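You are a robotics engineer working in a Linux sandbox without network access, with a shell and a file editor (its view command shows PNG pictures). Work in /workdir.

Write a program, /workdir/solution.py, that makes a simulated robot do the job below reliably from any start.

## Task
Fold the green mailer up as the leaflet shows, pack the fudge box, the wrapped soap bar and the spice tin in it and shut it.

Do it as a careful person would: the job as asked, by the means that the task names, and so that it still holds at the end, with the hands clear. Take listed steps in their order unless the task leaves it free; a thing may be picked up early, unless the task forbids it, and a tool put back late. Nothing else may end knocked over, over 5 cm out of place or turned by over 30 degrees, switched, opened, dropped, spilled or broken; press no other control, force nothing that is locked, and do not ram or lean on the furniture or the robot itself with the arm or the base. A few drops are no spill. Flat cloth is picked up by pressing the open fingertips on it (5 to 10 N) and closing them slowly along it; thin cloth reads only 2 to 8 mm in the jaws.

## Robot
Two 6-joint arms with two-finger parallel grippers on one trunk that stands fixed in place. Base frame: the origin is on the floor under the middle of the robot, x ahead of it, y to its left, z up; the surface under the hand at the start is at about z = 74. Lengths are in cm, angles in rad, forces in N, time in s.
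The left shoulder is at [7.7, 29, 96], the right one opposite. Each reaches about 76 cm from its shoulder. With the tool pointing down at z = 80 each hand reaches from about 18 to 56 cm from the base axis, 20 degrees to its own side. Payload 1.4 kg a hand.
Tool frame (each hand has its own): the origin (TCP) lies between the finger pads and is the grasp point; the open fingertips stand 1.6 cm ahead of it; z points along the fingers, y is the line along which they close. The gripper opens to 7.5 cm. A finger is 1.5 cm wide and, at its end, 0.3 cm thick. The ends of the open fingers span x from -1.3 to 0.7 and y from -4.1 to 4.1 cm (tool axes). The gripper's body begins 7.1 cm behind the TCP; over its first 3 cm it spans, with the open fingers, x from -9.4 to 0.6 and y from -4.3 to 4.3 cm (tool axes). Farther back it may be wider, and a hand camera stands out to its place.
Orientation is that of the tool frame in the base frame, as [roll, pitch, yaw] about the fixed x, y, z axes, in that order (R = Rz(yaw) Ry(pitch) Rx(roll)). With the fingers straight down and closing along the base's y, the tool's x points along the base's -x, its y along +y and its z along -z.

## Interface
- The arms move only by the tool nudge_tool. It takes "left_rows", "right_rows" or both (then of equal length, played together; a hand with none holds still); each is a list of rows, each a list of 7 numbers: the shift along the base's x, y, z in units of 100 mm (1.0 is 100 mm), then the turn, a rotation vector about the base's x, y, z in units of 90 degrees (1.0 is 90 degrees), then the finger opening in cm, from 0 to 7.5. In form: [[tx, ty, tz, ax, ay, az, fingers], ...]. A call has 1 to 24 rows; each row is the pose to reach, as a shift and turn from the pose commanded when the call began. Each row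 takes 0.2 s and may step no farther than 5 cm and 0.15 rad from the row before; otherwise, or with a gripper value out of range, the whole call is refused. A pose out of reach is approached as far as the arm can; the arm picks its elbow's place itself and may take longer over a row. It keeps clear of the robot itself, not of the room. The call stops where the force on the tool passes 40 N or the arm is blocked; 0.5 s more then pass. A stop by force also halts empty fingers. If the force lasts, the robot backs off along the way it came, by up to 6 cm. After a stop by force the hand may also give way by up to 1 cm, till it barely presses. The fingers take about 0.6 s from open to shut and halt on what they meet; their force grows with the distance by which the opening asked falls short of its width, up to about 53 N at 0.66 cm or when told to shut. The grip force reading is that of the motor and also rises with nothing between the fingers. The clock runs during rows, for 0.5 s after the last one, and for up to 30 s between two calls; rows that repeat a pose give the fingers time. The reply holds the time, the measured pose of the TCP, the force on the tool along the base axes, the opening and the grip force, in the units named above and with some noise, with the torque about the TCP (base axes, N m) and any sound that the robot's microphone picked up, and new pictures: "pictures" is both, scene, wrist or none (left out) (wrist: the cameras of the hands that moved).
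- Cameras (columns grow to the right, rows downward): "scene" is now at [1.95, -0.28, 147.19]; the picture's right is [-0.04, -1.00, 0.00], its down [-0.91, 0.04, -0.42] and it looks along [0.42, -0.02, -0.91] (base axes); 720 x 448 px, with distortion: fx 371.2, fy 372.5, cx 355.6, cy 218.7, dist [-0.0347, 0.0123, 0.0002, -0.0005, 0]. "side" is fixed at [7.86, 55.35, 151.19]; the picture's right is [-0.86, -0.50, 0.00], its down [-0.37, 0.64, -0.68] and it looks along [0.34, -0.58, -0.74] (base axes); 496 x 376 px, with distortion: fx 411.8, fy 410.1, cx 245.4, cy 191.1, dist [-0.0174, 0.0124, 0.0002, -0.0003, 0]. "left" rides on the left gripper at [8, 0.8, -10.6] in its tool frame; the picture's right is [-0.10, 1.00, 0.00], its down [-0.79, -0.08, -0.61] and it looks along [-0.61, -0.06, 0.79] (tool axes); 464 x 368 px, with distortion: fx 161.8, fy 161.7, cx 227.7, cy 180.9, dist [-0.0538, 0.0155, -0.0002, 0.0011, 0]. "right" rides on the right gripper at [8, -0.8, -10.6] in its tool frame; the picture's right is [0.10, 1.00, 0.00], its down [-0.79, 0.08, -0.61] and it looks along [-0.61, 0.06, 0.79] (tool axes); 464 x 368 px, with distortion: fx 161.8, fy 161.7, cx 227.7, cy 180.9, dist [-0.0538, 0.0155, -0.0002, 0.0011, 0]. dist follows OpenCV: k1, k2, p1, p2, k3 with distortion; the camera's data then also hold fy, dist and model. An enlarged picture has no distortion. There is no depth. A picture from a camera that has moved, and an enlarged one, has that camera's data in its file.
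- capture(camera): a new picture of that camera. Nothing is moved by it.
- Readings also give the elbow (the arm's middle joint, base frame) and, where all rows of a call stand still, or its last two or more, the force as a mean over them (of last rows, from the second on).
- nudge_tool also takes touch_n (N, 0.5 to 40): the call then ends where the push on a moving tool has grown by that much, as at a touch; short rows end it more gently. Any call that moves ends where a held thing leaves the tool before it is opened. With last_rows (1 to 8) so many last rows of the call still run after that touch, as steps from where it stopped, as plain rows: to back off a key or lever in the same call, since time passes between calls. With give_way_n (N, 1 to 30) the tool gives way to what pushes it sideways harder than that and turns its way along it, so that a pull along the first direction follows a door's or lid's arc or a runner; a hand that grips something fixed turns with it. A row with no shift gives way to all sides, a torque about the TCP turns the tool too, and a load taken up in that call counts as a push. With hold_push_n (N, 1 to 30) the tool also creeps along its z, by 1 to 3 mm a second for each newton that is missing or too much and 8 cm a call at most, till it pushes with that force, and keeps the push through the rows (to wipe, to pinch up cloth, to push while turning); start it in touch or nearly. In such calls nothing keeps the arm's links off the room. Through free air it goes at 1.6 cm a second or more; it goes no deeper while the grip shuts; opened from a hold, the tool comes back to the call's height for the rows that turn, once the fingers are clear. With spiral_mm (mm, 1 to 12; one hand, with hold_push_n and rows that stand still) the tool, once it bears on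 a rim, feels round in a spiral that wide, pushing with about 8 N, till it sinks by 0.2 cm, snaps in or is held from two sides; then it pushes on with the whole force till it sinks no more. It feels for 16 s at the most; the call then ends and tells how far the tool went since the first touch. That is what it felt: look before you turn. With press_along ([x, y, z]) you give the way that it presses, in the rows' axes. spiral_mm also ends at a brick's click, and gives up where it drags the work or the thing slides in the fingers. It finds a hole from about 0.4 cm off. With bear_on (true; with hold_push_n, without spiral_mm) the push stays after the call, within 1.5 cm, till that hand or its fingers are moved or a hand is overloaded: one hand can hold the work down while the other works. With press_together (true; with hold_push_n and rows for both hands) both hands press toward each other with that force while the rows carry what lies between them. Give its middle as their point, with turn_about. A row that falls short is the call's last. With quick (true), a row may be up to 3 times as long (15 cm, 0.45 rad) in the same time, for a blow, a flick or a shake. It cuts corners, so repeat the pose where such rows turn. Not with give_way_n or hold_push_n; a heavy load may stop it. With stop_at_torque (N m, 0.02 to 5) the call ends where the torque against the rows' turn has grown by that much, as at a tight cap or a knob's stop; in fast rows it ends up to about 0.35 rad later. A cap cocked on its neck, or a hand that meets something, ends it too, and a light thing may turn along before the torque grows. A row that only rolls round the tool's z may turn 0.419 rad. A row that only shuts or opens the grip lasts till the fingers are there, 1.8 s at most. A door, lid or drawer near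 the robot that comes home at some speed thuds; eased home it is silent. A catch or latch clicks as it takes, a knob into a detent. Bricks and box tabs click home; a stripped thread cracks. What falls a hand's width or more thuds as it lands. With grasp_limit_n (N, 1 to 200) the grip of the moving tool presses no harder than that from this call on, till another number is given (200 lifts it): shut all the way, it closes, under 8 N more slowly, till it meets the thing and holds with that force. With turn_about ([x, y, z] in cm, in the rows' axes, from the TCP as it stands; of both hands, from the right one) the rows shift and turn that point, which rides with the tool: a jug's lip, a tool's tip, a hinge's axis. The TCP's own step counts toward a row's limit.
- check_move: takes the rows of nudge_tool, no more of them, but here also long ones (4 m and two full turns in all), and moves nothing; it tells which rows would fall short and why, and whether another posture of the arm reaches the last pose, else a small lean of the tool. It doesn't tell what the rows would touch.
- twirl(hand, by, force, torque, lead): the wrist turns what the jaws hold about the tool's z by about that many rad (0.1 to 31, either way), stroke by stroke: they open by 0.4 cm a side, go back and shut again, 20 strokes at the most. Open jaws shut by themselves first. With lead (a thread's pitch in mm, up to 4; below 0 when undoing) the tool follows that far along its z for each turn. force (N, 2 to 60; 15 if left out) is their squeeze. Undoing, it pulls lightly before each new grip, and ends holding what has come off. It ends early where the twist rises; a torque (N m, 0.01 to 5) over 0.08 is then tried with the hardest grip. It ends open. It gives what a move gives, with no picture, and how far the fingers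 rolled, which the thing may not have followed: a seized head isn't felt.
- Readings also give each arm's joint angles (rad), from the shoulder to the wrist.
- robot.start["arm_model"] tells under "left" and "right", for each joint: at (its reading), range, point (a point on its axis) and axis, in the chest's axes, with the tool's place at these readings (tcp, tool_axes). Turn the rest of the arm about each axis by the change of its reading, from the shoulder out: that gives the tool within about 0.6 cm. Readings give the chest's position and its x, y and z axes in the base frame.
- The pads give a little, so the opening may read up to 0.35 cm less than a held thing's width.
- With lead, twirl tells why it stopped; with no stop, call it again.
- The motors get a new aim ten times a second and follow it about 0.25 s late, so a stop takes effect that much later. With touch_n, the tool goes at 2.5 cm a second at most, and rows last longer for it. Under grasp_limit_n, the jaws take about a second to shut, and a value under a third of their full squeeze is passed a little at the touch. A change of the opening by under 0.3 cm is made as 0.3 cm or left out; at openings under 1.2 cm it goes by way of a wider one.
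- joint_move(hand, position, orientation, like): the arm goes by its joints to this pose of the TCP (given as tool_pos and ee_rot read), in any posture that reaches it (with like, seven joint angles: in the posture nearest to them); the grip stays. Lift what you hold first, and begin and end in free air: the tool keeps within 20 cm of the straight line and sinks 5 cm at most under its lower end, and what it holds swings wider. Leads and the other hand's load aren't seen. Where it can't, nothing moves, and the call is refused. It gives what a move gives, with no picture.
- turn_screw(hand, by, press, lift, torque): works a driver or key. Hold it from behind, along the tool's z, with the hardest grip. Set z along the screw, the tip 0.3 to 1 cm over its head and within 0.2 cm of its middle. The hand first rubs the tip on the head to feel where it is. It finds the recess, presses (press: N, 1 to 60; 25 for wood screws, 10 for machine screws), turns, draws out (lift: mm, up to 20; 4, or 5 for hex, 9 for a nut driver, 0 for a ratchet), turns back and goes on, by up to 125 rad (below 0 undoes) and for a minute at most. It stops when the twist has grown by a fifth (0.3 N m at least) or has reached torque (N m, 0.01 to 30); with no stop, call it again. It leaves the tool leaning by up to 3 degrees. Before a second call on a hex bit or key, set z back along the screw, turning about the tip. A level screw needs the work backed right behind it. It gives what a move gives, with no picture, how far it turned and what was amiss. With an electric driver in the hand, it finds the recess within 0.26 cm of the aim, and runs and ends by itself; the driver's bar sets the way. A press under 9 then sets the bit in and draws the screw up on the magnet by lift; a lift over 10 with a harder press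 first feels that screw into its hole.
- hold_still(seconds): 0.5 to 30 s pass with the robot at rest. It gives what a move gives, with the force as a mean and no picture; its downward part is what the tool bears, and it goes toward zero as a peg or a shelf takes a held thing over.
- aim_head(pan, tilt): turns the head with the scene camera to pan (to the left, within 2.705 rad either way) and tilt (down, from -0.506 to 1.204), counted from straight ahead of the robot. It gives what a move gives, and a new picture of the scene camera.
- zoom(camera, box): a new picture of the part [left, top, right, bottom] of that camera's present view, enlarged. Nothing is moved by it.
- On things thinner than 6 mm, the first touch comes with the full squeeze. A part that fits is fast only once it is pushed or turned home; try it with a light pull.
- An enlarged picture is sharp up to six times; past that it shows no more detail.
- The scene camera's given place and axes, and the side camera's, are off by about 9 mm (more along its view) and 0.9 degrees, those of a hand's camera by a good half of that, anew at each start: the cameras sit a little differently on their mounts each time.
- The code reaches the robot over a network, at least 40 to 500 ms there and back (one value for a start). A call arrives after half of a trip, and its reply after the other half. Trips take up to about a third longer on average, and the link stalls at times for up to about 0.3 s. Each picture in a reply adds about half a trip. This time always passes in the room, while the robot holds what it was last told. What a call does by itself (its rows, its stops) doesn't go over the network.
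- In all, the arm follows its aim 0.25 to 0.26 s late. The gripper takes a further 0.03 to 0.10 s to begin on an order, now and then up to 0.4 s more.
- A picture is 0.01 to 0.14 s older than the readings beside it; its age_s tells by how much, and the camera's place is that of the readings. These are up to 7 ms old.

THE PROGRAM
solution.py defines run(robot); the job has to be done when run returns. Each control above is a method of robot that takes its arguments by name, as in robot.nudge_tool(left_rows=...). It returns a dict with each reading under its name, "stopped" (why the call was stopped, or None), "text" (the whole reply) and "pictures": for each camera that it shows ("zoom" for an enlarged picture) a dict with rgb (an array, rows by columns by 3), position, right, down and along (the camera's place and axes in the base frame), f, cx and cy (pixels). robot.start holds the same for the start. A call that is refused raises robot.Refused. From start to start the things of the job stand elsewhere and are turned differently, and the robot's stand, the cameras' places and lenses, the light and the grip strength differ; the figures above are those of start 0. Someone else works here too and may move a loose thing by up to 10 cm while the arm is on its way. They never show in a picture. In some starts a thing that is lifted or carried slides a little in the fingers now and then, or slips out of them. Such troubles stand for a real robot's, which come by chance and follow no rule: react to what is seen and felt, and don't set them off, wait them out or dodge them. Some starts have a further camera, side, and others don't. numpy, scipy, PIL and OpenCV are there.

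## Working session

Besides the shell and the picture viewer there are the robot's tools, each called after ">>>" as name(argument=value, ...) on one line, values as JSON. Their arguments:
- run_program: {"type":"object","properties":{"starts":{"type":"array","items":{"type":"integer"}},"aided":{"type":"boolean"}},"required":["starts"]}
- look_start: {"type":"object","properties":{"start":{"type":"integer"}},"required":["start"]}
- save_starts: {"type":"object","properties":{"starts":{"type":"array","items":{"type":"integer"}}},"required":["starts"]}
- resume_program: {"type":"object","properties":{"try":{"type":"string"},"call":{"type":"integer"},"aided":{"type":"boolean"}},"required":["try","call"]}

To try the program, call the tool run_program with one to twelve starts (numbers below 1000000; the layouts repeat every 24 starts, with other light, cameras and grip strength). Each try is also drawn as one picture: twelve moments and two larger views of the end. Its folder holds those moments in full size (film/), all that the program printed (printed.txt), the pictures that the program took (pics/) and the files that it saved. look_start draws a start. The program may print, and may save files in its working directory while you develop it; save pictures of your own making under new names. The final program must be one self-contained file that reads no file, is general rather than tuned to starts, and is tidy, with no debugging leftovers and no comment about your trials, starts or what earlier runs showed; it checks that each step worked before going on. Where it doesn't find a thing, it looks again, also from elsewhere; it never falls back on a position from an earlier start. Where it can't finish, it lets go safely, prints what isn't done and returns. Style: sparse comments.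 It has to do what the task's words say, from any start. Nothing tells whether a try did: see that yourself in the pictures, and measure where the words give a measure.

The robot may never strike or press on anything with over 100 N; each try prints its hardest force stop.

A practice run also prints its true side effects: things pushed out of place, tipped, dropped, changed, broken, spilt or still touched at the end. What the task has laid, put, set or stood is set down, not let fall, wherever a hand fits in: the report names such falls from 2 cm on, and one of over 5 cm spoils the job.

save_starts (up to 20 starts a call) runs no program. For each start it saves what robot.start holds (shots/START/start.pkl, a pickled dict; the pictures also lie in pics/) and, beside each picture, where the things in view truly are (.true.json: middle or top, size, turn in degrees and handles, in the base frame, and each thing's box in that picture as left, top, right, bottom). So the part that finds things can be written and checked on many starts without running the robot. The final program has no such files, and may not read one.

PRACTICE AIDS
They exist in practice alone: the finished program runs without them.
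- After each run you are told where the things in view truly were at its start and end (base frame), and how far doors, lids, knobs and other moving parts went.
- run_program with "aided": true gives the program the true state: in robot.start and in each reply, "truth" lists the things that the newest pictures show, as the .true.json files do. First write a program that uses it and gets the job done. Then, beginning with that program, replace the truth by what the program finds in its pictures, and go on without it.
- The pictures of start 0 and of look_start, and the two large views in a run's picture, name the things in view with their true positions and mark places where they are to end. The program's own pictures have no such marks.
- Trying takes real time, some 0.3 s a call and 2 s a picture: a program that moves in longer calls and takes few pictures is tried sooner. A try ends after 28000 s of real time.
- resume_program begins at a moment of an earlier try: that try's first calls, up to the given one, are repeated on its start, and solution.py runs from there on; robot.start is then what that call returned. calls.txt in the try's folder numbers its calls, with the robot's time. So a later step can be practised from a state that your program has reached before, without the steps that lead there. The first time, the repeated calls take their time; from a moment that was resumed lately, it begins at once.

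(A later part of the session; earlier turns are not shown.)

```bash
cd /workdir; sed -n 1,370p src/f_job.py
```

```text
# ---------------------------------------------------------------- the job

# Room that the mailer and the fingers need on the table, as half widths and spans of v.
LID_FLAT = [(14.8, -11.8, 22.5), (8.5, 20, 28.3)]
ROOM_FLAT, ROOM_CREASED = LID_FLAT + [(22.9, -5.4, 5.4), (25.3, -2, 4)], LID_FLAT + [(20, -5.4, 5.4)]
ROOM_RAISED = [(20, -5.4, 5.4), (14.8, -13, 13), (8.5, 12, 19)]
ROOM_WALLED, ROOM_BOX = [(23, -6, 6), (15.5, -8, 10)], [(15, -12, 10)]


class Hands:
    """Moves that all steps share."""

    def __init__(self, robot):
        self.body = Body(robot)
        self.eyes = Eyes(self.body)
        self.m, self.edge, self.clutter, self.goods, self.holding = None, None, np.zeros((0, 3)), [], {}
        self.unpacked, self.failed = ["block", "block", "tin"], []

    def things(self):
        return np.concatenate([self.clutter] + [good.surface() for good in self.goods])

    def room(self, h):
        other = self.body.arm[OTHER[h]]
        return Room(np.r_[self.things(), self.m.surface()], other.kin.spheres(other.q, other.width))

    def hindrance(self, h, goal):
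        """By how much the arm would fall short of a goal or meet the robot's front; a goal that failed once counts too."""
        miss = max(self.body.arm[h].kin.reach(goal.raised(z))[1] for z in (0, 7))
        failed = any(norm(goal.p - old.p) < 0.7 and norm(goal.R - old.R) < 0.15 for old in self.failed)
        return miss + max(0, 16.7 - (goal.p + HAND_CORNERS @ goal.R.T)[:, 0].min()) + failed

    def awkwardness(self, h, goals):
        """For each goal, how hard it is to get to and how near it brings the arm to things."""
        kin, room, costs = self.body.arm[h].kin, self.room(h), []
        for goal in goals:
            q = kin.reach(goal)[0]
            centres, radii = kin.spheres(q, goal.grip)
            costs.append(30 * self.hindrance(h, goal) + (np.maximum(2.5 + radii - room.clearance(centres), 0) ** 2).sum() + abs(q[5]))
        return np.array(costs)

    def handiest(self, h, goals):
        return goals[np.argmin(self.awkwardness(h, goals))]

    def go(self, goals, load=0, **options):
        ways = {h: self.room(h).route(self.body.arm[h], goal, load) for h, goal in goals.items()}
        self.body.move(ways, 3.5, **options)

    def one(self, h, goals, speed, rest=0, **options):
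        self.body.move({h: goals}, speed, rest, **options)

    def both(self, pose, ways, speed, rest=0):
        """Both hands through the poses with these arguments."""
        self.body.move({h: [pose(h, *args) for args in ways] for h in HANDS}, speed, rest)

    def approach(self, goals, distance):
        self.go({h: goal.backed(distance) for h, goal in goals.items()})
        self.body.move({h: [goal] for h, goal in goals.items()}, 2.5)

    def park(self, *hands):
        away = [h for h in hands if norm(self.body.arm[h].here.p - parked(h).p) > 4]
        if away:
            self.go({h: parked(h) for h in away})
        for h in hands:
            if self.body.arm[h].adrift:
                self.body.anchor(h)

    def hold(self, h, tip, z, x, press):
        """Holds the mailer down with shut fingers, and sees where it lies then."""
        goal = self.m.goal(h, vec(*tip, CARD), z, x, 0)
        self.approach({h: goal.backed(2)}, 8)
        self.holding[h] = goal.pushing(-press * Z)
        self.one(h, [goal, self.holding[h]], 1, 1)
        self.look({"base": 0})

    def release(self):
        for h in list(self.holding):
            goal = self.holding.pop(h)
            self.one(h, [goal.slack(), goal.backed(10)], 2)

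    def let_go(self):
        """After a stop: opens the fingers a little and draws the hands back the way they point, a holding one last."""
        order, self.holding = sorted(HANDS, key=lambda h: h in self.holding), {}
        for h in order:
            arm = self.body.arm[h]
            arm.contact = TIP
            if norm(arm.here.p - parked(h).p) > 4:
                loose = arm.here.opened(min(7.5, arm.width + 2))
                for goal in (loose, loose.backed(8), loose.raised(9), loose.shifted(6 * (Z - Y * SIDE[h]))):
                    with suppress(Stopped):
                        self.one(h, [goal], 1.5, 2, grasp_limit_n=200)
                        if goal is not loose and arm.point()[2] > TABLE + 7:
                            break

    def withdraw(self):
        for _ in range(3):
            self.let_go()
            with suppress(Stopped):
                return self.park(*HANDS)
        raise Stuck("a hand is caught")

    def look(self, expected=None, before=None):
        """Sees where the mailer lies and how it is folded: as expected, as it was before, or otherwise."""
        m, expected = self.m, expected or {}
        self.m = self.eyes.mailer([m.folded(expected)] + ([before.at(m.x, m.y, m.turn)] if before else []), expected)
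        if self.m.latched and lid_tilt(self.m) > 35 and not self.unpacked:
            self.go({"right": beside_box(self.m, "right")})
            self.m = lid_from_side(self.eyes.wrist("right"), self.m)
            self.park("right")

    def recentred(self):
        """Sees where the mailer has been dragged to while hands are on it."""
        m = self.m
        found, support = follow(self.eyes.close_up(m.surface(), 5), [m], ())
        if support > 0.55:
            self.m = m.at(found.x, found.y, found.turn)
        return self.m

    def sweep(self, h, pose, start, legs, speed=1.2):
        """Folds a panel leg by leg, pushing harder where the hand lags, while the other hand holds against it."""
        gain, hold = 1, self.holding[OTHER[h]]
        for leg in ([start], *legs):
            folds = [fold for fold in leg if fold >= start]
            if folds:
                goals = [pose(fold, gain) for fold in folds]
                self.body.move({h: goals, OTHER[h]: [hold.pushing(-0.6 * goal.force * (X + Y)) for goal in goals]}, speed)
                push = pose(folds[-1], 1).force - pose(folds[-1], 0).force
                if norm(push) > 1:
                    gain = np.clip(self.body.arm[h].exerted @ push / (push @ push), 0.8, 1.8)
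        self.one(OTHER[h], [hold], 1)

    def crowding(self, places, needs):
        """For each place, by how much other things intrude on the room that is needed there."""
        x, y, turn = places.T[..., None]
        things = np.unique(np.round(self.things()[:, :2]), axis=0)
        (c, s), dx, dy = cos_sin(turn), things[:, 0] - x, things[:, 1] - y
        u, v = np.abs(dx * s - dy * c), dx * c + dy * s
        gaps = [np.maximum(u - half, np.maximum(low - v, v - high)).min(1, initial=9) for half, low, high in needs]
        return np.maximum(1.5 - np.array(gaps), 0).sum(0)

    def best_place(self, needs, nearest, farthest, turns=(0,)):
        xs = np.arange(nearest + 0.5, farthest + 3.1, 0.5)
        places = np.stack(np.meshgrid(xs, np.arange(-5, 5.1), turns), -1).reshape(-1, 3)
        x, y, turn = places.T
        wanted = np.clip(self.m.x, nearest + 1, max(nearest + 1, farthest - 1))
        costs = 4 * self.crowding(places, needs) + np.maximum(x - farthest, 0) + 0.3 * np.abs(y) + 0.2 * np.abs(turn)
        return self.m.at(*places[np.argmin(costs + 0.05 * np.abs(x - wanted))])

    def bring(self, needs, nearest, farthest, turns=(0,)):
        """Slides the mailer to where it lies square, between these distances and clear of other things."""
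        for slack in (0, 0.5, 1, 1.5):
            m, to = self.m, self.best_place(needs, nearest, farthest, turns)
            here, there = self.crowding(np.array([m.state[:3], to.state[:3]]), needs)
            if (nearest - 0.5 - slack / 2 < m.x < max(farthest, to.x) + 1 + slack and here < there + 0.8 + slack
                    and abs(m.y) < max(abs(to.y), 2) + 2 + slack and abs(m.turn) < max(abs(to.turn) + 4, 8) + 3 * slack):
                return
            self.slide_box(to) if self.m.latched else self.slide_blank(to)
            self.m = to
            self.park(*HANDS)
            self.look()
            if needs is ROOM_FLAT:
                self.find_goods()
        if abs(self.m.turn) > 25 or not nearest - 5 < self.m.x < farthest + 7:
            raise Stuck("the mailer can't be slid within reach")

    def slide_blank(self, to):
        m = self.m
        walled = m["back"] > 30
        if walled:
            middle, across = vec(0, -2.3 if m["back"] > 62 else -0.8, CARD), 7.8 * X
        else:
            middle = vec(0, np.clip(38 - m.x, -2, 9 if m["back"] < 5 else 1), CARD)
            across = rot(Z, -(m.turn + to.turn) / 2) @ X * 8.5
        spots = {h: middle + across * SIDE[h] for h in HANDS}

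        def on(h, place, z=0, force=TCP):
            R = (place if walled else to).goal(h, TCP, slant(10, 10), FRONT).R
            return Goal(place.point(spots[h] + z * Z) - R @ TIP, R, 0, force)

        self.approach({h: on(h, m).backed(2) for h in HANDS}, 7)
        self.both(on, [(m,), (m, 0, -5 * Z)], 1.5, 1)
        change = to.state[:3] - m.state[:3]
        count = int(max(norm(change[:2]), abs(change[2]) / 5) / 2.5) + 2
        for share in [*(np.arange(count) + 1) / count, 1, 1]:
            place = m.at(*m.state[:3] + change * vec(min(1, 1.5 * share), min(1, 1.5 * share), share))
            pull = {h: np.clip(arm.exerted, -6, 6) * (X + Y) for h, arm in self.body.arm.items()}
            self.body.move({h: [on(h, place, 0, pull[h] - 5 * Z)] for h in HANDS}, 1.5)
            if share == 1 and max(norm(arm.shortfall[:2]) for arm in self.body.arm.values()) < 0.7:
                break
        ends = {h: on(h, to).shifted(-arm.shortfall) for h, arm in self.body.arm.items()}
        self.body.move({h: [end.pushing(-5 * Z), end, end.backed(9)] for h, end in ends.items()}, 2)

    def slide_box(self, to):
        m, h = self.m, "left" if self.m.y + to.y > 0 else "right"
        self.approach({h: astride_front(m, h, 4.5)}, 7)
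        self.one(h, [astride_front(m, h, grip) for grip in (2, 0)], 1, 3)
        self.one(h, [astride_front(to, h, 0)], 1, 1)
        self.body.settle(h)
        self.body.fingers({h: 3})
        self.one(h, [astride_front(to, h, 3).backed(7)], 2)

    def find_goods(self):
        view = self.eyes.survey()
        free = (GRID[..., 0] > self.edge + 1) & (GRID[..., 0] < 66) & (np.abs(GRID[..., 1]) < 56)
        free &= cv2.dilate(silhouette(view, self.m), np.ones((5, 5))) == 0
        free &= Room(self.clutter).clearance(np.dstack([GRID, np.full(free.shape, TABLE + 5)])) > 1
        self.goods = self.eyes.goods(self.unpacked, GRID[::2, ::2][free[::2, ::2]])


class Job(Hands):
    def achieve(self, what, done, step, *args, expected=None, tries=4):
        """Repeats a step, and looks after each try, till it is seen to be done."""
        for _ in range(tries):
            before = self.m
            if done(before):
                return
            try:
                step(*args)
                self.park(*(h for h in HANDS if h not in self.holding))
                self.release()
                self.park(*HANDS)
            except Stopped as why:
                print(f"{step.__name__} was stopped: {why}")
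                self.withdraw()
            self.look(expected, before)
        if not done(self.m):
            raise Stuck(what)

    def run(self):
        self.size_up()
        self.fold_tray()
        self.pack_goods()
        self.shut_lid()

    def size_up(self):
        self.body.move({h: [parked(h)] for h in HANDS}, 3.5)
        self.park(*HANDS)
        for _ in range(3):
            blank = self.m = self.gauge(self.find_blank())
            self.park(*HANDS)
            view = self.eyes.survey()
            self.look()
            if norm((self.m.state - blank.state)[:3] * (1, 1, 0.3)) < 0.8:
                break
        self.edge = min(table_edge(view, self.m), self.m.x - 13)
        self.clutter = clutter(view, self.m)
        self.find_goods()

    def find_blank(self):
        for pan, tilt in ((0, 1.12), (0, 0.95), (0.3, 1.1), (-0.3, 1.1)):
            view = self.eyes.survey(pan, tilt)
            score, blank = locate(view, Mailer([40, 0, 0]), range(-180, 180, 6))
            if score > 0.5:
                return locate(view, blank, range(-4, 5))[1]
        raise Stuck("the mailer wasn't found")

    def gauge(self, blank):
        blank = self.eyes.gauge_head(blank)
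        place, sights = blank.at(np.clip(blank.x + 3, 36.5, 41), np.clip(blank.y, -4, 4)), {h: [] for h in HANDS}
        for sight in SIGHTS:
            self.both(lambda h: place.goal(h, *sight, 0), [()], 4, 1)
            for h in HANDS:
                sights[h] += self.eyes.sight(h, blank)
        return self.eyes.gauge_arms(blank, sights)

    # ------------------------------------------------------------ the tray

    def fold_tray(self):
        self.achieve("the inner walls aren't raised", lambda m: min(m.roll(h) for h in HANDS) > 22,
                     self.raise_inner_walls, expected={f"{h} {part}": 20 for h in HANDS for part in ("top", "inner")})
        self.achieve("the long creases aren't started", lambda m: m["front"] > 5 and m["back"] > 9,
                     self.start_creases, expected={"front": 12, "back": 14, "base": 14})
        self.achieve("the back wall isn't raised", lambda m: m["back"] > 36, self.raise_back, expected={"back": 50, "base": 0})
        self.achieve("the front wall isn't up", lambda m: m["front"] > 74, self.fold_front,
                     expected={"front": 84, **{h + " front ear": -35 for h in HANDS}})
        self.achieve("the back wall isn't up", lambda m: m["back"] > 74, self.fold_back, expected={"back": 82})
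        for h in ("right", "left"):
            ears = [f"{h} {wall} ear" for wall in ("back", "front")]
            self.achieve(f"the {h} ears aren't in", lambda m: min(m[ear] for ear in ears) > 66,
                         self.fold_ears, h, expected=dict.fromkeys(ears, 82))
        for h in ("left", "right"):
            self.achieve(f"the {h} outer wall isn't up", lambda m: m[h + " outer"] > 28, self.lift_side, h, expected={h + " outer": 43})
        for h in sorted(HANDS, key=lambda h: self.m[h + " wing"] - SIDE[h]):
            parts = [f"{h} {part}" for part in SIDE_PARTS] + ["front", "back"]
            self.achieve(f"the {h} wing is in the way", lambda m: m[h + " wing"] < 6 or not self.m.latched,
                         self.push_wing_back, h, expected={h + " wing": -4})
            self.achieve(f"the {h} inner wall isn't rolled in", lambda m: h in m.latched,
                         self.roll_side, h, expected=dict.fromkeys(parts, 89))

    def raise_inner_walls(self):
        """Squeezes the blank between its ends and leads the ends upward, so that the inner walls fold."""
        self.bring(ROOM_FLAT, max(30, self.edge + 8), 44, (-10, -5, 0, 5, 10))
        m = self.m
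        start = {h: m.roll(h) if m.roll(h) > 9 else 0 for h in HANDS}
        u, z = dict.fromkeys(HANDS, 22.5), {h: -0.7 if start[h] else 0 for h in HANDS}

        def edge(h, fold, gap, push, lift):
            return at_side_edge(m, h, max(fold, start[h]), u[h] + gap, z[h], push, lift * (fold >= start[h]))

        def tips(axis):
            return {h: m.local(arm.point(finger(7.5, -SIDE[h])), h)[axis] for h, arm in self.body.arm.items() if not start[h]}

        self.go({h: edge(h, 0, 1.6, 0, 0).raised(4) for h in HANDS})
        self.both(edge, [(0, 1.6, 0, 0), (0, 1.6, 0, -6)], 1, 1)
        z.update(tips(2))
        if max(z.values()) > 1:
            raise Stopped("a finger came down on something")
        self.both(edge, [(0, 1.6, 0, -1), (0, 0, 2, -1.5), (0, 0, 6, -2), (0, 0, 11, -4)], 1)
        u.update(tips(0))
        self.both(edge, [(fold, 0, push, min(1.2, fold / 10)) for fold, push in
                         ((8, 11), (18, 11), (30, 10), (42, 9), (55, 8), (70, 7), (85, 6))] + [(85, 0, 0, 0)], 1.5)
        self.both(lambda h, tip, tilt: m.goal(h, tip, lean(tilt), FRONT, 7.5, at=finger(7.5, -1)),
                  [((17.5, 0, 8), 5), ((23, 0, 8), 20)], 1.5)

    def start_creases(self):
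        """Holds the blank by its inner walls and bends its front wall and then its back wall against the table."""
        m, edge = self.m, self.edge
        end = self.best_place(ROOM_CREASED, max(31.5, edge + 4.5), max(33.5, edge + 6.5))

        def held(h, x, pitch, lift, slope, front, grip=0, depth=4.2):
            goal = round_inner_wall(end.at(x, end.y).pitched(pitch, lift), h, depth, grip, slope, front)
            return goal.pushing(-Y * SIDE[h] * ramp(pitch, [-40, -10], [6, 0]))

        self.go({h: round_inner_wall(m, h, -2, 7.5, 50, -12) for h in HANDS})
        self.both(lambda h, *args: round_inner_wall(m, h, *args), [(4.2, 7.5, 58, -12)], 2)
        self.both(lambda h, *args: round_inner_wall(m, h, *args), [(4.2, grip, 58, -12) for grip in (7.5, 4, 0)], 0.7, 2)
        if min(arm.width for arm in self.body.arm.values()) < 0.08:
            raise Stopped("an inner wall isn't in the fingers")
        first, nose, tail = max(31, edge + 13), max(41, edge + 16), max(30, edge + 8)
        self.both(held, [(ramp(pitch, [0, 58], [first, nose]), -pitch, ramp(pitch, [0, 25, 58], [0.3, -1.3, -1]), 50, -12)
                         for pitch in (0, 12, 25, 42, 58)] + [((nose + tail) / 2, -30, 1, 50, -12), (tail, 0, 0, 42, -12)], 1.5)
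        self.body.fingers(dict.fromkeys(HANDS, 3), 2)
        front = ramp(tail, [31, 37], [12, 24])
        self.both(held, [(tail, 0, 0, 42, front, 3)], 1.5)
        self.body.fingers(dict.fromkeys(HANDS, 0), 2)
        self.both(held, [(tail - pitch / 25, pitch, ramp(pitch, [0, 25], [0, -0.8]), 65, front) for pitch in (0, 15, 33, 52)]
                  + [(tail, 25, 1, 60, front), (end.x + 0.8, 0, 0.3, 42, front)], 1.5)
        self.m = end
        self.body.fingers(dict.fromkeys(HANDS, 2.5), 2)
        self.both(held, [(end.x, 0, 0, 42, front, 3.5, 2), (end.x, 0, 0, 45, front, 4, -4)], 2)

    def fold_front(self):
        self.bring(ROOM_RAISED, max(36.5, self.edge + 15), max(39, self.edge + 17.5))
        self.hold("left", (4, 1.7), slant(18, 0), FRONT, 26)
        m, h = self.m, "right"

        def pressing(fold, force):
            return at_front_wall(m, h, fold, 0).pushing(m.R @ vec(0, 0.3, -1) * force)

        near = at_front_wall(m, h, m["front"], 0, 1.8).slack()
        self.go({h: near.raised(7)})
        self.one(h, [near.raised(1.5)], 2.5, 1)
        self.one(h, [near], 0.6)
        self.sweep(h, lambda *args: at_front_wall(m, h, *args), m["front"], ((27, 38), (50, 62), (72, 85), (100, 115), (130, 142)), 1)
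        self.one(h, [pressing(142, 10), pressing(148, 19), pressing(154, 25)], 1, 5)
        clear = at_front_wall(m, h, 80, 0, 1.5)
        self.one(h, [pressing(145, 8)] + [at_front_wall(m, h, fold, 0) for fold in (120, 100, 80)] + [clear, clear.raised(8)], 2)
        self.m = m.folded({"front": 82})

    def freer_hand(self):
        return min(HANDS, key=lambda h: self.awkwardness(h, [under_lid(self.m, h, 20, 0, 13, 16.5)])[0] + SIDE[h])

    def raise_back(self):
        self.bring(ROOM_CREASED, max(31.5, self.edge + 4.5), max(33.5, self.edge + 6.5))
        h = self.freer_hand()
        self.hold(OTHER[h], (5.5, -2.5), slant(5, 3), OUTWARD, 22)
        m, start = self.m, self.m["back"]

        def under(fold, gain=0):
            return under_lid(m, h, fold, gain, 13, ramp(fold, [20, 60], [9, 6.5]))
```

```bash
cd /workdir; sed -n 370,730p src/f_job.py
```

```text
        beside, clear = under_lid(m, h, start, 0, 13, 16.5, 0.3), under_lid(m, h, 48, 0, 13, 18)
        self.go({h: beside.raised(5)})
        self.one(h, [beside, under(start)], 1.8)
        self.sweep(h, under, start, ((35, 50), (65, 80), (92, 102)))
        self.one(h, [under(85), under(65), under(48), clear, clear.raised(5)], 2.5)
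        self.m = m.folded({"back": 50})

    def fold_back(self):
        self.bring(ROOM_WALLED, max(33, self.edge + 5.5), max(35, self.edge + 7))
        h = self.freer_hand()
        self.hold(OTHER[h], (15.6, -1), slant(32, 0), FRONT, 22)
        m, start = self.m, self.m["back"] + 5

        def under(fold, gain=0):
            return under_lid(m, h, fold, gain, ramp(fold, [60, 80, 110, 135], [11, 13, 13, 9.5]), ramp(fold, [20, 70, 120], [10.5, 7, 3]))

        self.go({h: under_lid(m, h, start, 0, 11, 17, 1)})
        self.sweep(h, under, start, ((75, 90), (105, 120, 135)))
        self.one(h, [on_back_wall(m, h, *args) for args in ((138, 7, 2), (139, 4.6, 3))], 1, 1)
        self.one(h, [on_back_wall(m, h, *args) for args in ((145, 5, 18), (150, 5, 24))], 1, 6)
        self.one(h, [on_back_wall(m, h, 140, 4.8, 4), on_back_wall(m, h, 132, 8, 0), under(115), under(95), under(80),
                     under_lid(m, h, 80, 0, 11, 17)], 2)
        self.m = m.folded({"back": 82})

    def hold_inside(self, h):
        self.bring(ROOM_WALLED, max(37.5, self.edge + 11), max(40.5, self.edge + 13))
        self.hold(h, (6.5, 0.3), *tilted(0, 31), 20)

    def hold_side(self, h):
        self.go({h: astride_side(self.m, h, 9, 3.5)})
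        self.one(h, [astride_side(self.m, h, 0.5, 3.5)], 1.5)
        self.body.settle(h)
        self.one(h, [astride_side(self.m, h, *args) for args in ((0, 1.5), (0, 0, 5))], 1.5, 3)
        self.look()

    def leave_sides(self, *hands):
        self.body.fingers(dict.fromkeys(hands, 3))
        self.body.move({h: [astride_side(self.m, h, back, 3) for back in (0.7, 9)] for h in hands}, 1.5)

    def fold_ears(self, h):
        self.hold_inside(OTHER[h])
        for wall in ("back", "front"):
            m, ear = self.m, f"{h} {wall} ear"
            if m[ear] < 70:
                self.approach({h: at_ear(m, h, wall, m[ear], 0, 1.5)}, 4 if wall == "back" else 7)
                self.sweep(h, lambda *args: at_ear(m, h, wall, *args), m[ear], ((20, 45, 70), (90, 115, 135), (150, 160)))
                back = [at_ear(m, h, wall, fold, 0) for fold in (150, 125, 100, 78)]
                self.one(h, back + [back[-1].backed(8)], 2)
                self.m = m.folded({ear: 82})
                self.park(h)
                self.look({ear: 82})

    def push_wing_back(self, h):
        self.hold_side(OTHER[h])
        m = self.m
        way = [m.goal(h, (12.8, v, 12.5), slant(25, 55), FRONT, 0, push * Y) for v, push in ((1, 0), (4.5, 0), (9, 3))]
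        self.approach({h: way[0]}, 3)
        self.one(h, way[1:] + way[:1], 1.5)
        self.park(h)
        self.leave_sides(OTHER[h])

    def lift_side(self, h):
        self.hold_inside(OTHER[h])
        m, start = self.m, max(self.m[h + " outer"], 0)
        slope = max(48, start + m.roll(h) + 4)

        def side(fold, least, *args):
            return lifting_side(m, h, max(fold, start), max(least, slope - 48 + min(least, 48)), *args)

        self.go({h: side(0, 44, 9, 5)})
        self.one(h, [side(0, 46, 5, 4.5), side(0, 48, 2.8, 1.5), side(0, 48, 2.8, 0)], 1.5, 3)
        self.one(h, [side(*args, 2.8, 0, 2) for args in ((10, 50), (30, 60), (50, 70), (70, 82), (92, 92))], 1.5)
        self.one(h, [side(70, 82, 2.8, 0), side(50, 75, 2.8, 0), side(50, 75, 2.8, 4), side(50, 75, 8, 4.5)], 2)
        self.m = m.folded({h + " outer": 43})

    def roll_side(self, h):
        other, first = OTHER[h], not self.m.latched
        self.hold_inside(other) if first else self.hold_side(other)
        m = self.m
        raising = ((20.5, 4, 55, 4.5), (13.6, 4, 55, 4.5, 1.5), (12, 4.6, 42, 4.5, 1.5, 1), (10.6, 4.6, 28, 4.5, 1.5, 2))
        rolling = ((10.3, 3.8, 10, 4.5, 1, 4), (10.1, 3, 3, 3.8, 0, 4), (10.1, 2.4, 0, 2.5, 0, 3), (10.2, 2.4, 0, 1.5, 0, 2))
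        self.go({h: rolling_side(m, h, 23, 7, 45, 4.5)})
        self.one(h, [rolling_side(m, h, *raising[0])], 2.5)
        self.one(h, [rolling_side(m, h, *args) for args in raising[1:] + ((10.5, 4.6, 25, 4.5, 0.5, 2),)], 1)
        self.m = m.folded({h + " outer": 88, h + " top": 15, h + " inner": 80})
        if first:
            self.release()
            self.stand_wall(other, "front")
            self.free_wall(other, "front")
            self.stand_wall(other, "back")
            self.m = self.m.folded({"front": 88, "back": 91})
        else:
            self.body.settle(other)
        m = self.recentred()
        for args in rolling:
            self.one(h, [rolling_side(m, h, *args)], 1, 1)
        self.m = m.folded({h + " outer": 90, h + " top": 60, h + " inner": 115})
        if first:
            self.free_wall(other, "back")
            self.park(other)
        if self.seat(h):
            return self.leave_sides(*([h] if first else HANDS))
        if first:
            self.hold(other, (6.5, 0.3), *tilted(0, 31), 20)
        self.one(h, [rolling_side(m, h, *args[:4]) for args in (raising + rolling)[::-1]] + [rolling_side(m, h, 25, 7, 45, 4.5)], 1.5)
        self.m = m.folded({h + " top": 35, h + " inner": 70})
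        self.park(h)
        self.release() if first else self.leave_sides(other)

    def stand_wall(self, h, wall):
        """Stands a long wall upright by its ear, so that the other ears lie low enough for the inner wall to pass."""
        m, fold = self.m, np.clip(self.m[wall], 55, 88)
        self.approach({h: round_ear(m, h, wall, fold, 4, u=9.9).backed(2)}, 6)
        self.one(h, [round_ear(m, h, wall, fold, 4, u=9.9)], 1.5)
        self.one(h, [round_ear(m, h, wall, fold, grip) for grip in (2, 0)], 1, 4, grasp_limit_n=15)
        self.one(h, [round_ear(m, h, wall, (fold + 92) / 2, 0, 6), round_ear(m, h, wall, 92, 0, 11 if wall == "front" else 16)], 1, 2)

    def free_wall(self, h, wall):
        loose = round_ear(self.m, h, wall, 90, 3)
        self.one(h, [loose.opened(0), loose], 1, 2, grasp_limit_n=200)
        self.one(h, [loose.backed(8)], 2)

    def seat(self, h):
        """Leans the hand inward, which sets the tabs over their slots, and presses the ridge down with the palm."""
        arm, heard = self.body.arm[h], ""
        arm.contact, arm.grip = PALM, 1.5
        for inward in (12, 14, 11, 15):
            self.one(h, [on_ridge(self.m, h, 7.2, 0)], 1, 2, grasp_limit_n=16)
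            m = self.recentred()
            self.one(h, [on_ridge(m, h, 7.1, 0, inward)], 1, 2)
            self.body.settle(h)
            for press, less in ((8, 0), (15, 0), (21, 1), (25, 4)):
                self.one(h, [on_ridge(m, h, 6.5, press, inward - less)], 1, 4)
                heard += self.body.heard
            self.one(h, [on_ridge(m, h, 6.6, 8, 3), on_ridge(m, h, 7.2, 0)], 1, grasp_limit_n=200)
            if "click" in heard:
                break
        arm.contact = TIP
        return "click" in heard

    # ------------------------------------------------------------ the goods

    def pack_goods(self):
        for kind, u in zip(list(self.unpacked), (5.4, -5.4, 0)):
            before = filling(self.eyes.near, self.m)
            self.achieve("not all goods are packed", lambda m: filling(self.eyes.near, m) > before + 9, self.pack, kind, u, tries=8)
            self.unpacked.remove(kind)

    def pack(self, kind, u):
        self.bring(ROOM_BOX, max(38, self.edge + 11), max(42, self.edge + 13))
        self.find_goods()
        found = [good for good in self.goods if good.kind == kind]
        if not found:
            return
        good = min(found, key=lambda good: good.centre[0] - 40 * min(good.support, 0.5))
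        h, m, width = "left" if good.centre[1] > 0 else "right", self.m, 2 * good.half[1]
        self.goods.remove(good)
        arm, taking = self.body.arm[h], self.handiest(h, grips_on(good, False))
        if self.hindrance(h, taking) > 0.3:
            return self.shift_good(h, good)
        self.pick(h, taking)
        taking = taking.opened(0)
        if abs(arm.width - width + 0.1) > 0.45:
            raise Stopped("the good isn't gripped right")
        if kind == "tin":
            axes = m.R @ rot(X, 10) @ frame(Z, OUTWARD * SIDE[h])
        else:
            axes = m.R @ rot(Y, -12 * np.sign(u)) @ frame(Z, FRONT)
        centre = m.point(vec(u, 0.35, 0.85)) + axes[:, 2] * HEIGHT / 2
        laying = round_good(kind, centre, axes, 0)
        above = laying.shifted(8.5 * axes[:, 2] + m.R @ FRONT * (0 if kind == "tin" else 0.8))
        try:
            self.one(h, [taking.raised(5)], 2, carrying=True)
            self.go({h: above}, 4.2, carrying=True)
            self.body.settle(h)
            view = self.eyes.wrist(h)
            slide = slide_in_hand(view, Good(kind, good.half, arm.point((centre - laying.p) @ laying.R), axes))
            if not -2.4 < slide < 1.7:
                raise Stopped("the good is held by its end")
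            shift = axes[:, 0] * np.clip(-0.8 * slide, -0.7, 1.7)
            laying, above = laying.shifted(shift), above.shifted(shift)
            self.one(h, [above, laying], 1.2, carrying=True)
            if arm.shortfall[2] < -3:
                raise Stopped("the good came down on a wall")
        except Stopped:
            if arm.width > width - 1 and "left the tool" not in self.body.heard:
                self.put_back(h, taking)
            raise
        self.body.settle(h)
        self.body.fingers({h: width + 0.7}, grasp_limit_n=200)
        self.one(h, [above.opened(width + 0.7)], 1.5)

    def pick(self, h, taking):
        self.failed.append(taking)
        self.go({h: taking.raised(7)}, grasp_limit_n=20)
        self.one(h, [taking], 2)
        self.body.settle(h)
        if self.body.arm[h].shortfall[2] < -0.8:
            raise Stopped("a finger came down on something")
        self.body.fingers({h: 0}, 6)
        if not 4 < self.body.arm[h].width < 6.3:
            raise Stopped("the good isn't in the fingers")
        self.failed.pop()

    def shift_good(self, h, good):
        """Sets a good that lies awkwardly down on a free spot where the hand gets at it well."""
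        taking, things = self.handiest(h, grips_on(good, True)), np.r_[self.things(), self.m.surface()][:, :2]
        spots = sorted((vec(x, -SIDE[h] * y, good.centre[2]) for x in range(30, 51, 2) for y in range(26, 43, 2)),
                       key=lambda spot: norm(spot - good.centre) + 6 * max(0, 8 - norm(things - spot[:2], axis=1).min()))
        turns = [rot(Z, way - np.degrees(np.arctan2(taking.R[1, 0], taking.R[0, 0]))) for way in (90, -90)]
        setting = self.handiest(h, [Goal(spot + R @ (taking.p - good.centre), R @ taking.R, 7.5) for spot in spots[:3] for R in turns])
        self.pick(h, taking)
        self.one(h, [taking.opened(0).raised(5)], 2, carrying=True)
        self.put_back(h, setting.opened(0))
        self.body.fingers({h: 6.5}, grasp_limit_n=200)
        self.one(h, [setting.opened(6.5).raised(7)], 2)

    def put_back(self, h, taking):
        self.one(h, [self.body.arm[h].here.raised(max(0.5, TABLE + 12 - self.body.arm[h].here.p[2]))], 1.5, carrying=True)
        self.go({h: taking.raised(5)}, 4.2, carrying=True)
        self.one(h, [taking], 1.2, carrying=True)

    # ------------------------------------------------------------ the lid

    def shut_lid(self):
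        self.goods = []
        self.ready_lid()
        self.achieve("the lid isn't shut", lambda m: lid_tilt(m) > 84 and min(m[wing] for wing in WINGS) > 35, self.close_lid, "right",
                     expected={"lid": 90, "flap": 88, **dict.fromkeys(WINGS, 90)}, tries=5)

    def ready_lid(self):
        least = 55 if lid_tilt(self.m) < 16 else 62
        if self.m["flap"] < least or min(self.m[wing] for wing in WINGS) < 55:
            self.achieve("the lid isn't open", lambda m: lid_tilt(m) < 16, self.open_lid, expected={"lid": 0})
            for h in HANDS:
                self.achieve(f"the {h} wing isn't bent", lambda m: m[h + " wing"] > 55, self.bend_wing, h, expected={h + " wing": 66})
            self.achieve("the flap isn't bent", lambda m: m["flap"] > least, self.bend_flap, "right", expected={"flap": 66})

    def close_lid(self, h):
        if lid_tilt(self.m) > 62:
            self.approach({h: on_lid(self.m, h, lid_tilt(self.m), 7)}, 6)
        else:
            self.ready_lid()
            self.tuck_flap(h)
        m = self.m
        self.one(h, [on_lid(m, h, 88, 7, 8), on_lid(m, h, 93, 7, 12, -3)], 1, 3)
        self.one(h, [on_lid(m, h, 90, 6.5), on_lid(m, h, 90, 6.5).raised(14)], 2)
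        self.m = m.folded({"lid": 90, "flap": 88})

    def square_up(self):
        if lid_tilt(self.m) < 20:
            self.bring(ROOM_BOX, max(38.5, self.edge + 11), max(43, self.edge + 13))
        return self.m

    def bend_wing(self, hand):
        """Grips the wing and turns it far in, while the other hand holds the mailer by the other wing."""
        m = self.square_up()
        start = {h: m[h + " wing"] for h in HANDS}

        def wing(h, fold, grip, r=4):
            if h == hand:
                return round_wing(m, h, max(fold, start[h]), 51, grip, r)
            return round_wing(m, h, min(start[h], max(start[h] - 22, 175 - fold)), 70, grip, r)

        self.go({h: wing(h, -20, 6, 9) for h in HANDS})
        self.both(wing, [(-20, 6)], 2.5)
        self.both(wing, [(-20, 2), (-20, 0)], 1, 4)
        self.both(wing, [(fold, 0) for fold in (20, 45, 70, 95, 115, 132)], 1.5, 2)
        self.both(wing, [(fold, 0) for fold in (105, 85, 70)], 1.5)
        self.body.fingers(dict.fromkeys(HANDS, 3))
        self.both(wing, [(68, 3, 10)], 2.5)
        self.m = m.folded({hand + " wing": 66})

    def bend_flap(self, h):
        """Grips the flap and turns it level while the box rocks back; then the rear finger alone pushes it on."""
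        m = self.square_up()
        lid, start = lid_tilt(m), lid_tilt(m) + m["flap"]

        def round_flap(fold, grip, s=2.9, more=0, press=0):
            lean_back = ramp(fold, [start, max(start + 8, 60)], [lid, -25])
            return at_flap(m, h, lean_back, fold, max(fold, 12) + more, grip, s, press * vec(0, 0.25, -1), TIP)

        def behind_flap(lean_back, fold, tilt, grip, s, press=0):
            return at_flap(m, h, lean_back, fold, tilt, grip, s, -press * Z, finger(grip, -1))

        self.go({h: round_flap(start + 8, 7.5, 8, 8)})
        self.one(h, [round_flap(start + 4, 7.5, more=4)], 2.5)
        self.one(h, [round_flap(start, grip) for grip in (2, 0)], 1, 3)
        self.one(h, [round_flap(fold, 0, press=4.5) for fold in (10, 25, 40, 55, 70, 82) if fold > start or fold > 80], 1.5)
        self.one(h, [behind_flap(-24, 84 + 2 * i, 82, 0.7 * i, 2.9, 8).opened(0.7 * (i - 1)) for i in (1, 2, 3, 4)], 2, 1)
        press = np.clip(7.5 - 4 * self.body.arm[h].shortfall[2], 4, 11)
        self.one(h, [behind_flap(-24, ramp(m["flap"], [15, 45], [101, 106]), 82, 2.8, 2.9, press)], 0.3, 2)
        self.one(h, [behind_flap(*args) for args in ((-18, 90, 72, 4, 3), (-10, 72, 55, 5.5, 3.2), (-5, 56, 45, 7, 5), (-5, 50, 45, 7, 8))], 1.5)
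        self.m = m.folded({"flap": 66})

    def swing_lid(self, to):
        """Sweeps both wings in between loosely held jaws and leads the lid to that tilt."""
        m = self.square_up()
        start = lid_tilt(m)

        def lid(h, *args):
            return round_lid(m, h, *args)

        ahead = ramp(start, [30, 45], [3, 2.3])
        self.go({h: lid(h, start, 18, ahead, 4.5, 8.5) for h in HANDS})
        self.both(lid, [(start, 14, ahead, 4.5)], 2.5)
        self.body.settle(*HANDS)
        self.both(lid, [(start, *args) for args in ((11.5, ahead, 4.5), (8.6, ahead, 4.4), (7, ahead - 0.4, 3.6), (6.1, 1.95, 2.1))], 1, 1)
        self.both(lid, [(fold, 6.1, 1.95, 2.1, 6.8, max(0, to / 47 * fold / 30)) for fold in np.linspace(start, to, 5)[1:]], 1.5, 2)
        self.m = m.folded({"lid": to, **dict.fromkeys(WINGS, 88)})

    def leave_wings(self, *hands):
        ways = (6.6, 2.4, 3.6), (11, 2.3, 3.6), (18, 2.2, 3.6, 8)
        self.body.move({h: [round_lid(self.m, h, max(0, self.m["lid"] - 1), *args) for args in ways] for h in hands}, 1.3)

    def open_lid(self):
        self.swing_lid(-22)
        self.m = self.m.folded({"lid": 0})
        self.leave_wings(*HANDS)

    def tuck_flap(self, h):
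        """Pinches the flap under over the lid's corner and lowers it behind the front wall."""
        self.swing_lid(50)
        self.leave_wings(h)
        other, arm = OTHER[h], self.body.arm[h]
        hold = round_lid(self.m, other, 50, 6.1, 1.95, 2.1)
        m = self.recentred()
        bending = [over_corner(m, h, 47, *args) for args in (
            (min(m["flap"], 70), 4.3, 5, 4, 0, 0, 10), (85, 4.3, 5, 1.5, 1, 0.5, 5), (104, 4.3, 4.5, 0.7, 1.5, 1.2), (118, 4.3, 4.3, 0, 2.5, 1.5))]
        self.approach({h: bending[0]}, 4)
        self.body.move({h: bending[1:], other: [hold.pushing(m.R @ FRONT * pull) for pull in (1.5, 2.2, 2.5)]}, 1, 1)
        m = self.recentred()
        self.one(h, [over_corner(m, h, 49, 122, 4.3, 4.3, 0, 3, 1)], 1, 1)
        self.leave_wings(other)
        for args in ((52, 124, 4.2, 4.4, 0, 3, 0.7), (61, 124, 3.9, 5.2, 0, 3.5, 0.5), (71, 122, 3.6, 6, 0, 4)):
            self.one(h, [over_corner(m, h, *args)], 1, 1)
            m = self.recentred()
            lag = (over_corner(m, h, *args).p - arm.here.p) @ m.R
            if lag[1] > 1.35 or lag[2] < -1.2:
                self.one(h, bending[::-1] + [bending[0].backed(7)], 1.2)
                raise Stopped("the flap doesn't go in")
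        for args in ((78, 6.3, 6, 12, 4.9), (82, 6.5, 7, 3)):
            self.one(h, [on_lid(m, h, *args)], 1, 2)


def run(robot):
    job = Job(robot)
    try:
        job.run()
    except (Stuck, Stopped) as why:
        print(f"Not finished: {why}")
        job.let_go()
    else:
        print("The mailer is folded, packed and shut.")
```

```bash
cd /workdir; cat dev/harness.py; grep -rh "out of reach" runs/*/log.txt 2>/dev/null | tail -5 | cut -c1-400; ls runs | tail -12
```

```text
# ================================================================ DEV HARNESS
import pickle, builtins, time, traceback, os
np.set_printoptions(precision=1, suppress=True, linewidth=200)
def log(*a):
    with open("log.txt", "a") as f: builtins.print(*a, file=f)
def print(*a): log("PRINT", *a); builtins.print(*[str(x)[:160] for x in a])
TRUE = {"front wall": "front", "back wall": "back", "lid": "lid"}
for _h in HANDS:
    TRUE.update({f"{_h} outer wall": f"{_h} outer", f"{_h} wall top": f"{_h} top", f"{_h} inner wall": f"{_h} inner",
                 f"{_h} front ear": f"{_h} front ear", f"{_h} back ear": f"{_h} back ear", f"{_h} lid wing": f"{_h} wing"})
GOODS = {"fudge box": "block", "wrapped soap bar": "block", "spice tin": "tin"}
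def short(n): return "".join(w[0] for w in n.split()).upper() if " " in n else n
class Spy:
    def __init__(s, robot):
        s.robot = robot; s.start = robot.start; s.Refused = robot.Refused; s.things = {}; s.n = 0; s.t = 0; s.fresh = set(); s.shown = {}; s.job = None; s.G = None; s.pic = None
        s.note(robot.start, "start")
    def note(s, r, name):
        s.t = r.get("t", s.t)
        for p in (r.get("pictures") or {}).values(): s.pic = p
        for l in r["text"].split("\n"):
            if not re.match(r"(t:|stops so far|left_|right_|chest|head pan|(left|right) joints allow|[0-9.]+ times|taken|$)", l): log(f"  >>[{s.n}]", l[:230])
        s.fresh = set()
        for t in r.get("truth") or []:
            n = t["name"].replace("green mailer ", ""); n = TRUE.get(n, "flap" if "flap" in n else n)
            s.things[n] = t; s.fresh.add(n)
    def derive(s):
        T, F = s.things, s.fresh
        if "green mailer" not in F: return
        c = vec(*T["green mailer"]["centre"]); a = rad(T["green mailer"]["yaw"]); u0 = vec(np.cos(a), np.sin(a), 0)
        vs = [vec(*T[f"{h} {n}"]["axis"]) * -SIDE[h] for h in HANDS for n in ("outer", "top", "inner") if f"{h} {n}" in F]
        us = [(vec(*T[f"{h} outer"]["pivot"]) - c) * SIDE[h] for h in HANDS if f"{h} outer" in F]
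        u = unit(sum(us)) if us else u0
        if u0 @ u < 0: u0 = -u0
        if len(us) < 2: u = u0
        u = unit(u + u0)
        tilt = T["green mailer"]["tilt"]
        v = unit(sum(vs)) if vs else np.cross(Z, u) * np.cos(rad(tilt)) - Z * np.sin(rad(tilt)); v = unit(v - u * (u @ v)); w = np.cross(u, v)
        rock = -np.degrees(np.arcsin(v[2])); o = c + v * 5.65 - np.cross(Z, u) * 5.65
        s.pose = vec(o[0], o[1], (np.degrees(np.arctan2(u[1], u[0])) + 180) % 180 - 90)
        def ang(part, sign):
            d = [vec(*T[f"{h} {part}"]["axis"]) * -SIDE[h] for h in HANDS if f"{h} {part}" in F]
            return np.degrees(np.arctan2(sign * sum(d) @ w, sum(d) @ v)) if d else None
        def put(n, val):
            if n not in F and val is not None: T[n] = dict(now=(val + 60) % 360 - 60); F.add(n)
        put("base", rock if abs(rock) > 1.5 else 0); put("front", ang("front ear", -1)); put("back", ang("back ear", 1))
        l = ang("wing", 1)
        if l is not None and "back" in T: put("lid", l - T["back"]["now"])
    def mapped(s, p, turn=0):
        if s.G is None: return vec(*p), turn
        a, b = s.G; q = b.point(a.local(vec(*p))); return q, turn + b.turn - a.turn
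    def truth(s, m):
        s.derive()
        if not hasattr(s, "pose"): return m
        p, turn = s.mapped((*s.pose[:2], TABLE), s.pose[2])
        return m.folded({n: s.things[n]["now"] for n in NAMES if n in s.fresh}).at(p[0], p[1], turn)
    def changes(s):
        s.derive(); out = []
        if "green mailer" in s.fresh:
            p, turn = s.mapped((*s.pose[:2], TABLE), s.pose[2]); p = vec(p[0], p[1], turn / 4)
            if norm(p - s.shown.get("box", 0)) > 0.35: s.shown["box"] = p; out.append(f"box({p[0]:.1f},{p[1]:.1f},{turn:.0f})")
        for n in NAMES:
            if n in s.fresh and abs(s.things[n]["now"] - s.shown.get(n, 0)) > 2.5: s.shown[n] = s.things[n]["now"]; out.append(f"{short(n)}={s.shown[n]:.0f}")
        if s.step in ("bend_flap", "close_lid") and "flap" in s.fresh and s.job.m:
            hinge = s.mapped(s.things["flap"]["pivot"])[0]; a = s.job.body.arm["right"]; m = s.job.m
            out.append(f"hinge{m.local(hinge)[1:]} rear{m.local(a.point(finger(a.width, -1)))[1:]} front{m.local(a.point(finger(a.width, 1)))[1:]}")
        for n in GOODS:
            if n in s.fresh and norm(vec(*s.things[n]["centre"]) - s.shown.get(n, 0)) > 0.6:
                s.shown[n] = vec(*s.things[n]["centre"]); out.append(f"{n.split()[-2]}{s.job.m.local(s.mapped(s.shown[n])[0]) if s.job and s.job.m else s.shown[n]}t{s.things[n]['tilt']}")
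        return " ".join(out)
    def __getattr__(s, name):
        f = getattr(s.robot, name)
        def call(*a, **k):
            r = f(*a, **k); s.n += 1; s.note(r, name); return r
        return call

_play = Body.play
def logged_play(b, rows, **k):
    try: _play(b, rows, **k)
    finally:
        s = b.robot; m = s.job.m
        if rows and m:
            out = []
            for h in rows:
                a = b.arm[h]
                if norm(a.here.p - parked(h).p) > 4: out.append(f"{h[0]}{m.local(a.point(), h)} d{(m.local(m.origin + a.shortfall, h))} g{a.width:.1f}" + (f" F{a.strain:.0f}" if a.strain > 24 else ""))
            ch = s.changes()
            if out or ch: log(f" [{s.n}]", *out, "|", ch)
Body.play = logged_play

_mailer, _goods, _gauge, _wrist = Eyes.mailer, Eyes.goods, Eyes.gauge_arms, Eyes.wrist
STORE = []
def store(kind, view, pic, **k):
    if MOCK: return
    ok, png = cv2.imencode(".png", pic["rgb"])
    with open("views.pkl", "ab") as f: pickle.dump(dict(kind=kind, pic={**pic, "rgb": png}, pose=view.pose, **k), f)
_follow, _close_up = follow, Eyes.close_up
def follow(view, guesses, changed):
    s = SPY[0]
    if MOCK: return guesses[0], 1
    expected = guesses[0]; true = s.truth(expected) if s.things else None; fresh = [n for n in NAMES if n in s.fresh]
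    store("mailer", view, s.pic, balls=s.job.eyes.balls(), n=s.n, expected=expected.state, guesses=[g.state for g in guesses], changed=list(changed), true=true and true.state, fresh=fresh, step=s.step, goods={n: (s.mapped(s.things[n]["centre"], s.things[n]["yaw"])) for n in GOODS if n in s.things})
    m, sup = (true, 1) if USE_TRUTH else _follow(view, guesses, changed); err = []
    if true:
        e = m.state - true.state
        if norm(e[:2]) > 0.3 or abs(e[2]) > 1.2: err.append(f"pose{e[:3]}")
        err += [f"{short(n)}:{m[n]:.0f}/{true[n]:.0f}" for n in fresh if abs(m[n] - true[n]) > (3 if n in ("front", "back") else 7) and n[-3:] not in ("top", "ner")]
        err += [f"{h[0]}roll:{m.roll(h):.0f}/{true.roll(h):.0f}" for h in HANDS if abs(m.roll(h) - true.roll(h)) > 8 and h + " inner" in fresh]
    hide = [f"{h} {p}" for h in m.latched for p in SIDE_PARTS]
    log(f"LOOK[{s.n}] ({m.x:.1f},{m.y:.1f},{m.turn:.0f}) s{sup:.2f}", *m.latched, *[f"{short(n)}={m[n]:.0f}" for n in NAMES if abs(m[n]) > 4 and n not in hide], *(["ERR"] + err if err else [])); s.changes()
    return m, sup
SPY = [None]
def dev_mailer(e, guesses, changed):
    return guesses[0] if MOCK else _mailer(e, guesses, changed)
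if MOCK: Eyes.close_up = lambda *a: None; Eyes.near = None
Eyes.mailer = dev_mailer
def true_goods(s, kind):
    return [Good(kind, HALF_SIZES[kind][-("soap" in n)], p, rot(Z, t)) for n, k in GOODS.items() if k == kind and n in s.things for p, t in [s.mapped(s.things[n]["centre"], s.things[n]["yaw"])]]
def dev_goods(e, kinds, places):
    s = e.robot
    found = [] if MOCK else _goods(e, kinds, places); out = []
    for g in found:
        true = true_goods(s, g.kind); t = min(true, key=lambda t: norm(t.centre - g.centre)) if true else g
        out.append(f"{g.kind}{g.centre[:2]} s{g.support:.2f} e{norm(g.centre - t.centre):.1f},{(np.degrees(rotvec(g.axes @ t.axes.T)[2]) + 90) % 180 - 90 if g.kind != 'tin' else 0:.0f}")
    log("GOODS", len(kinds), *out)
    if MOCK: return [g for k in sorted(set(kinds)) for g in true_goods(s, k)[::-1][:kinds.count(k)]]
    return found
Eyes.goods = dev_goods
_slide, _filling = slide_in_hand, filling
def slide_in_hand(view, good):
    v = 0 if MOCK else _slide(view, good); log(f"   slide {v:.1f}"); return v
def filling(view, m):
    v = 30 * SPY[0].tried.count("14") + 30 * SPY[0].tried.count("15") + 30 * SPY[0].tried.count("16") if MOCK else _filling(view, m); log(f"   filling {v:.0f}"); return v
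_side = lid_from_side
def lid_from_side(view, m):
    if MOCK: return m
    s = SPY[0]; new = _side(view, m); t = s.truth(m); log(f"SIDE lid {new['lid']:.0f}/{t['lid']:.0f} flap {new['flap']:.0f}/{t['flap']:.0f}")
    store("side", view, s.pic, balls=s.job.eyes.balls(), n=s.n, expected=m.state, true=t.state, changed=["lid", "flap"]); return new
def dev_gauge(e, blank, sights):
    s = e.robot
    new = blank if MOCK else _gauge(e, blank, sights)
    if s.things:
        if not MOCK: e.close_up(new.surface(), 5)
        true = s.truth(new); s.G = (true, new)
        log("gauge", {h: len(v) for h, v in sights.items()}, "frame error", new.state[:3] - true.state[:3], "head", e.fix * vec(1, 1, 1, 57, 57, 57))
    for h, arm in e.body.arm.items():
        if not MOCK: log("  ", h, "residuals", np.round([norm(change_between(pose, nudged(arm.kin.pose(q), e.mount[h]))[:3] * 1) * 10 for q, pose, w in [(q, (p[0] + new.origin - blank.origin, p[1]), w) for q, p, w in sights[h]]], 1), "mm; offsets", np.degrees(arm.nominal.at - arm.kin.at))
    return new
Eyes.gauge_arms = dev_gauge
def dev_wrist(e, h):
    view = _wrist(e, h); s = e.robot
    if s.job.m: store("wrist", view, s.pic, balls=e.balls(), n=s.n, hand=h, step=s.step, tool=e.body.arm[h].kin.pose(e.body.arm[h].q), goods={n: (s.mapped(s.things[n]["centre"], s.things[n]["yaw"])) for n in GOODS if n in s.fresh})
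    return view
Eyes.wrist = dev_wrist

class Done(Exception): pass
_achieve, _size_up = Job.achieve, Job.size_up
def save(job, k):
    s = job.body.robot; job.body.robot = job.eyes.robot = None
    if not MOCK: pickle.dump(dict(job={**vars(job), "body": {**vars(job.body), "arm": {h: {**vars(a), "kin": vars(a.kin), "nominal": vars(a.nominal)} for h, a in job.body.arm.items()}}, "eyes": {k: v for k, v in vars(job.eyes).items() if k not in ("body", "wide", "near")}, "m": job.m.state, "goods": [vars(g) for g in job.goods]}, start={k: ({c: {**p, "rgb": None} for c, p in v.items()} if k == "pictures" else v) for k, v in s.start.items()}, n=s.n, things=s.things, G=s.G and [m.state for m in s.G], wide={**vars(job.eyes.wide), "image": None, "hidden": None}), open(f"ck{k}.pkl", "wb"))
    job.body.robot = job.eyes.robot = s
def dev_achieve(job, what, done, step, *args, **k):
    s = job.body.robot; s.k = getattr(s, "k", 0) + 1 if "k" in vars(s) else 1
    if RESUME and s.k < RESUME[1]: return
    if s.k > LAST: raise Done()
    def logged(*a):
        s.step = step.__name__; save(job, s.k) if not os.path.exists(f"ck{s.k}.pkl") else save(job, f"{s.k}_{s.n}")
        log(f"== {s.k} {step.__name__} {a} call {s.n} t {s.t:.0f}"); s.tried.append(f"{s.k}"); return step(*a)
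    logged.__name__ = step.__name__
    return _achieve(job, what, done, logged, *args, **k)
Job.achieve = dev_achieve
def dev_size_up(job):
    if not RESUME:
        _size_up(job); log("edge", job.edge, "clutter", len(job.clutter))
Job.size_up = dev_size_up
def bare(cls, d):
    o = object.__new__(cls); vars(o).update(d); return o
def run(robot):
    s = SPY[0] = Spy(robot); s.step = "size_up"; s.tried = []
    if RESUME:
        ck = pickle.load(open(f"/workdir/runs/{RESUME[0]}/ck{RESUME[2] if len(RESUME) > 2 else RESUME[1]}.pkl", "rb")); s.start, s.n = ck["start"], ck["n"]; s.things = ck["things"] | s.things; s.G = ck["G"] and [Mailer(g) for g in ck["G"]]
    job = s.job = Job(s)
    if RESUME:
        d = ck["job"]; vars(job).update({k: v for k, v in d.items() if k not in ("body", "eyes")}); job.m = Mailer(d["m"]); job.goods = [bare(Good, g) for g in d["goods"] if "half" in g]; job.unpacked = ["block", "block", "tin"]; job.failed = []
        for h, a in d["body"]["arm"].items(): vars(job.body.arm[h]).update({"adrift": True, **a, "kin": bare(Kinematics, a["kin"]), "nominal": bare(Kinematics, a["nominal"])})
        vars(job.eyes).update({**d["eyes"], "robot": s, "wide": bare(View, ck["wide"])})
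        job.eyes.near = job.eyes.close_up(job.m.surface(), 5)
        if RESUME[1] > 16: Job.pack_goods = lambda job: (setattr(s, "k", 20 if RESUME[1] > 20 else 16), job.unpacked.clear())
    try: job.run(); print("FINISHED")
    except Done: print("until here")
    except (Stuck, Stopped) as why: print("NOT FINISHED", why); job.let_go()
    except Exception: log(traceback.format_exc()); print("CRASH", traceback.format_exc()[-150:])
    print("steps", " ".join(s.tried), f"t {s.t:.0f}")
PRINT pack was stopped: out of reach
  >>[450] right hand out of reach, approached as far as the arm can: row 1 (row 1: the arm would meet the robot's body; short by 0.9 cm and 0.017 rad)
PRINT pack was stopped: out of reach
  >>[371] right hand out of reach, approached as far as the arm can: row 1 (row 1: the arm can't take that pose from this posture; short by 0.0 cm and 0.105 rad)
PRINT push_wing_back was stopped: out of reach
104_start17
105_start17
106_start19
107_start19
108_start312
108_start314
108_start315
108_start317
108_start319
108_start320
109_start312
110_start312
```

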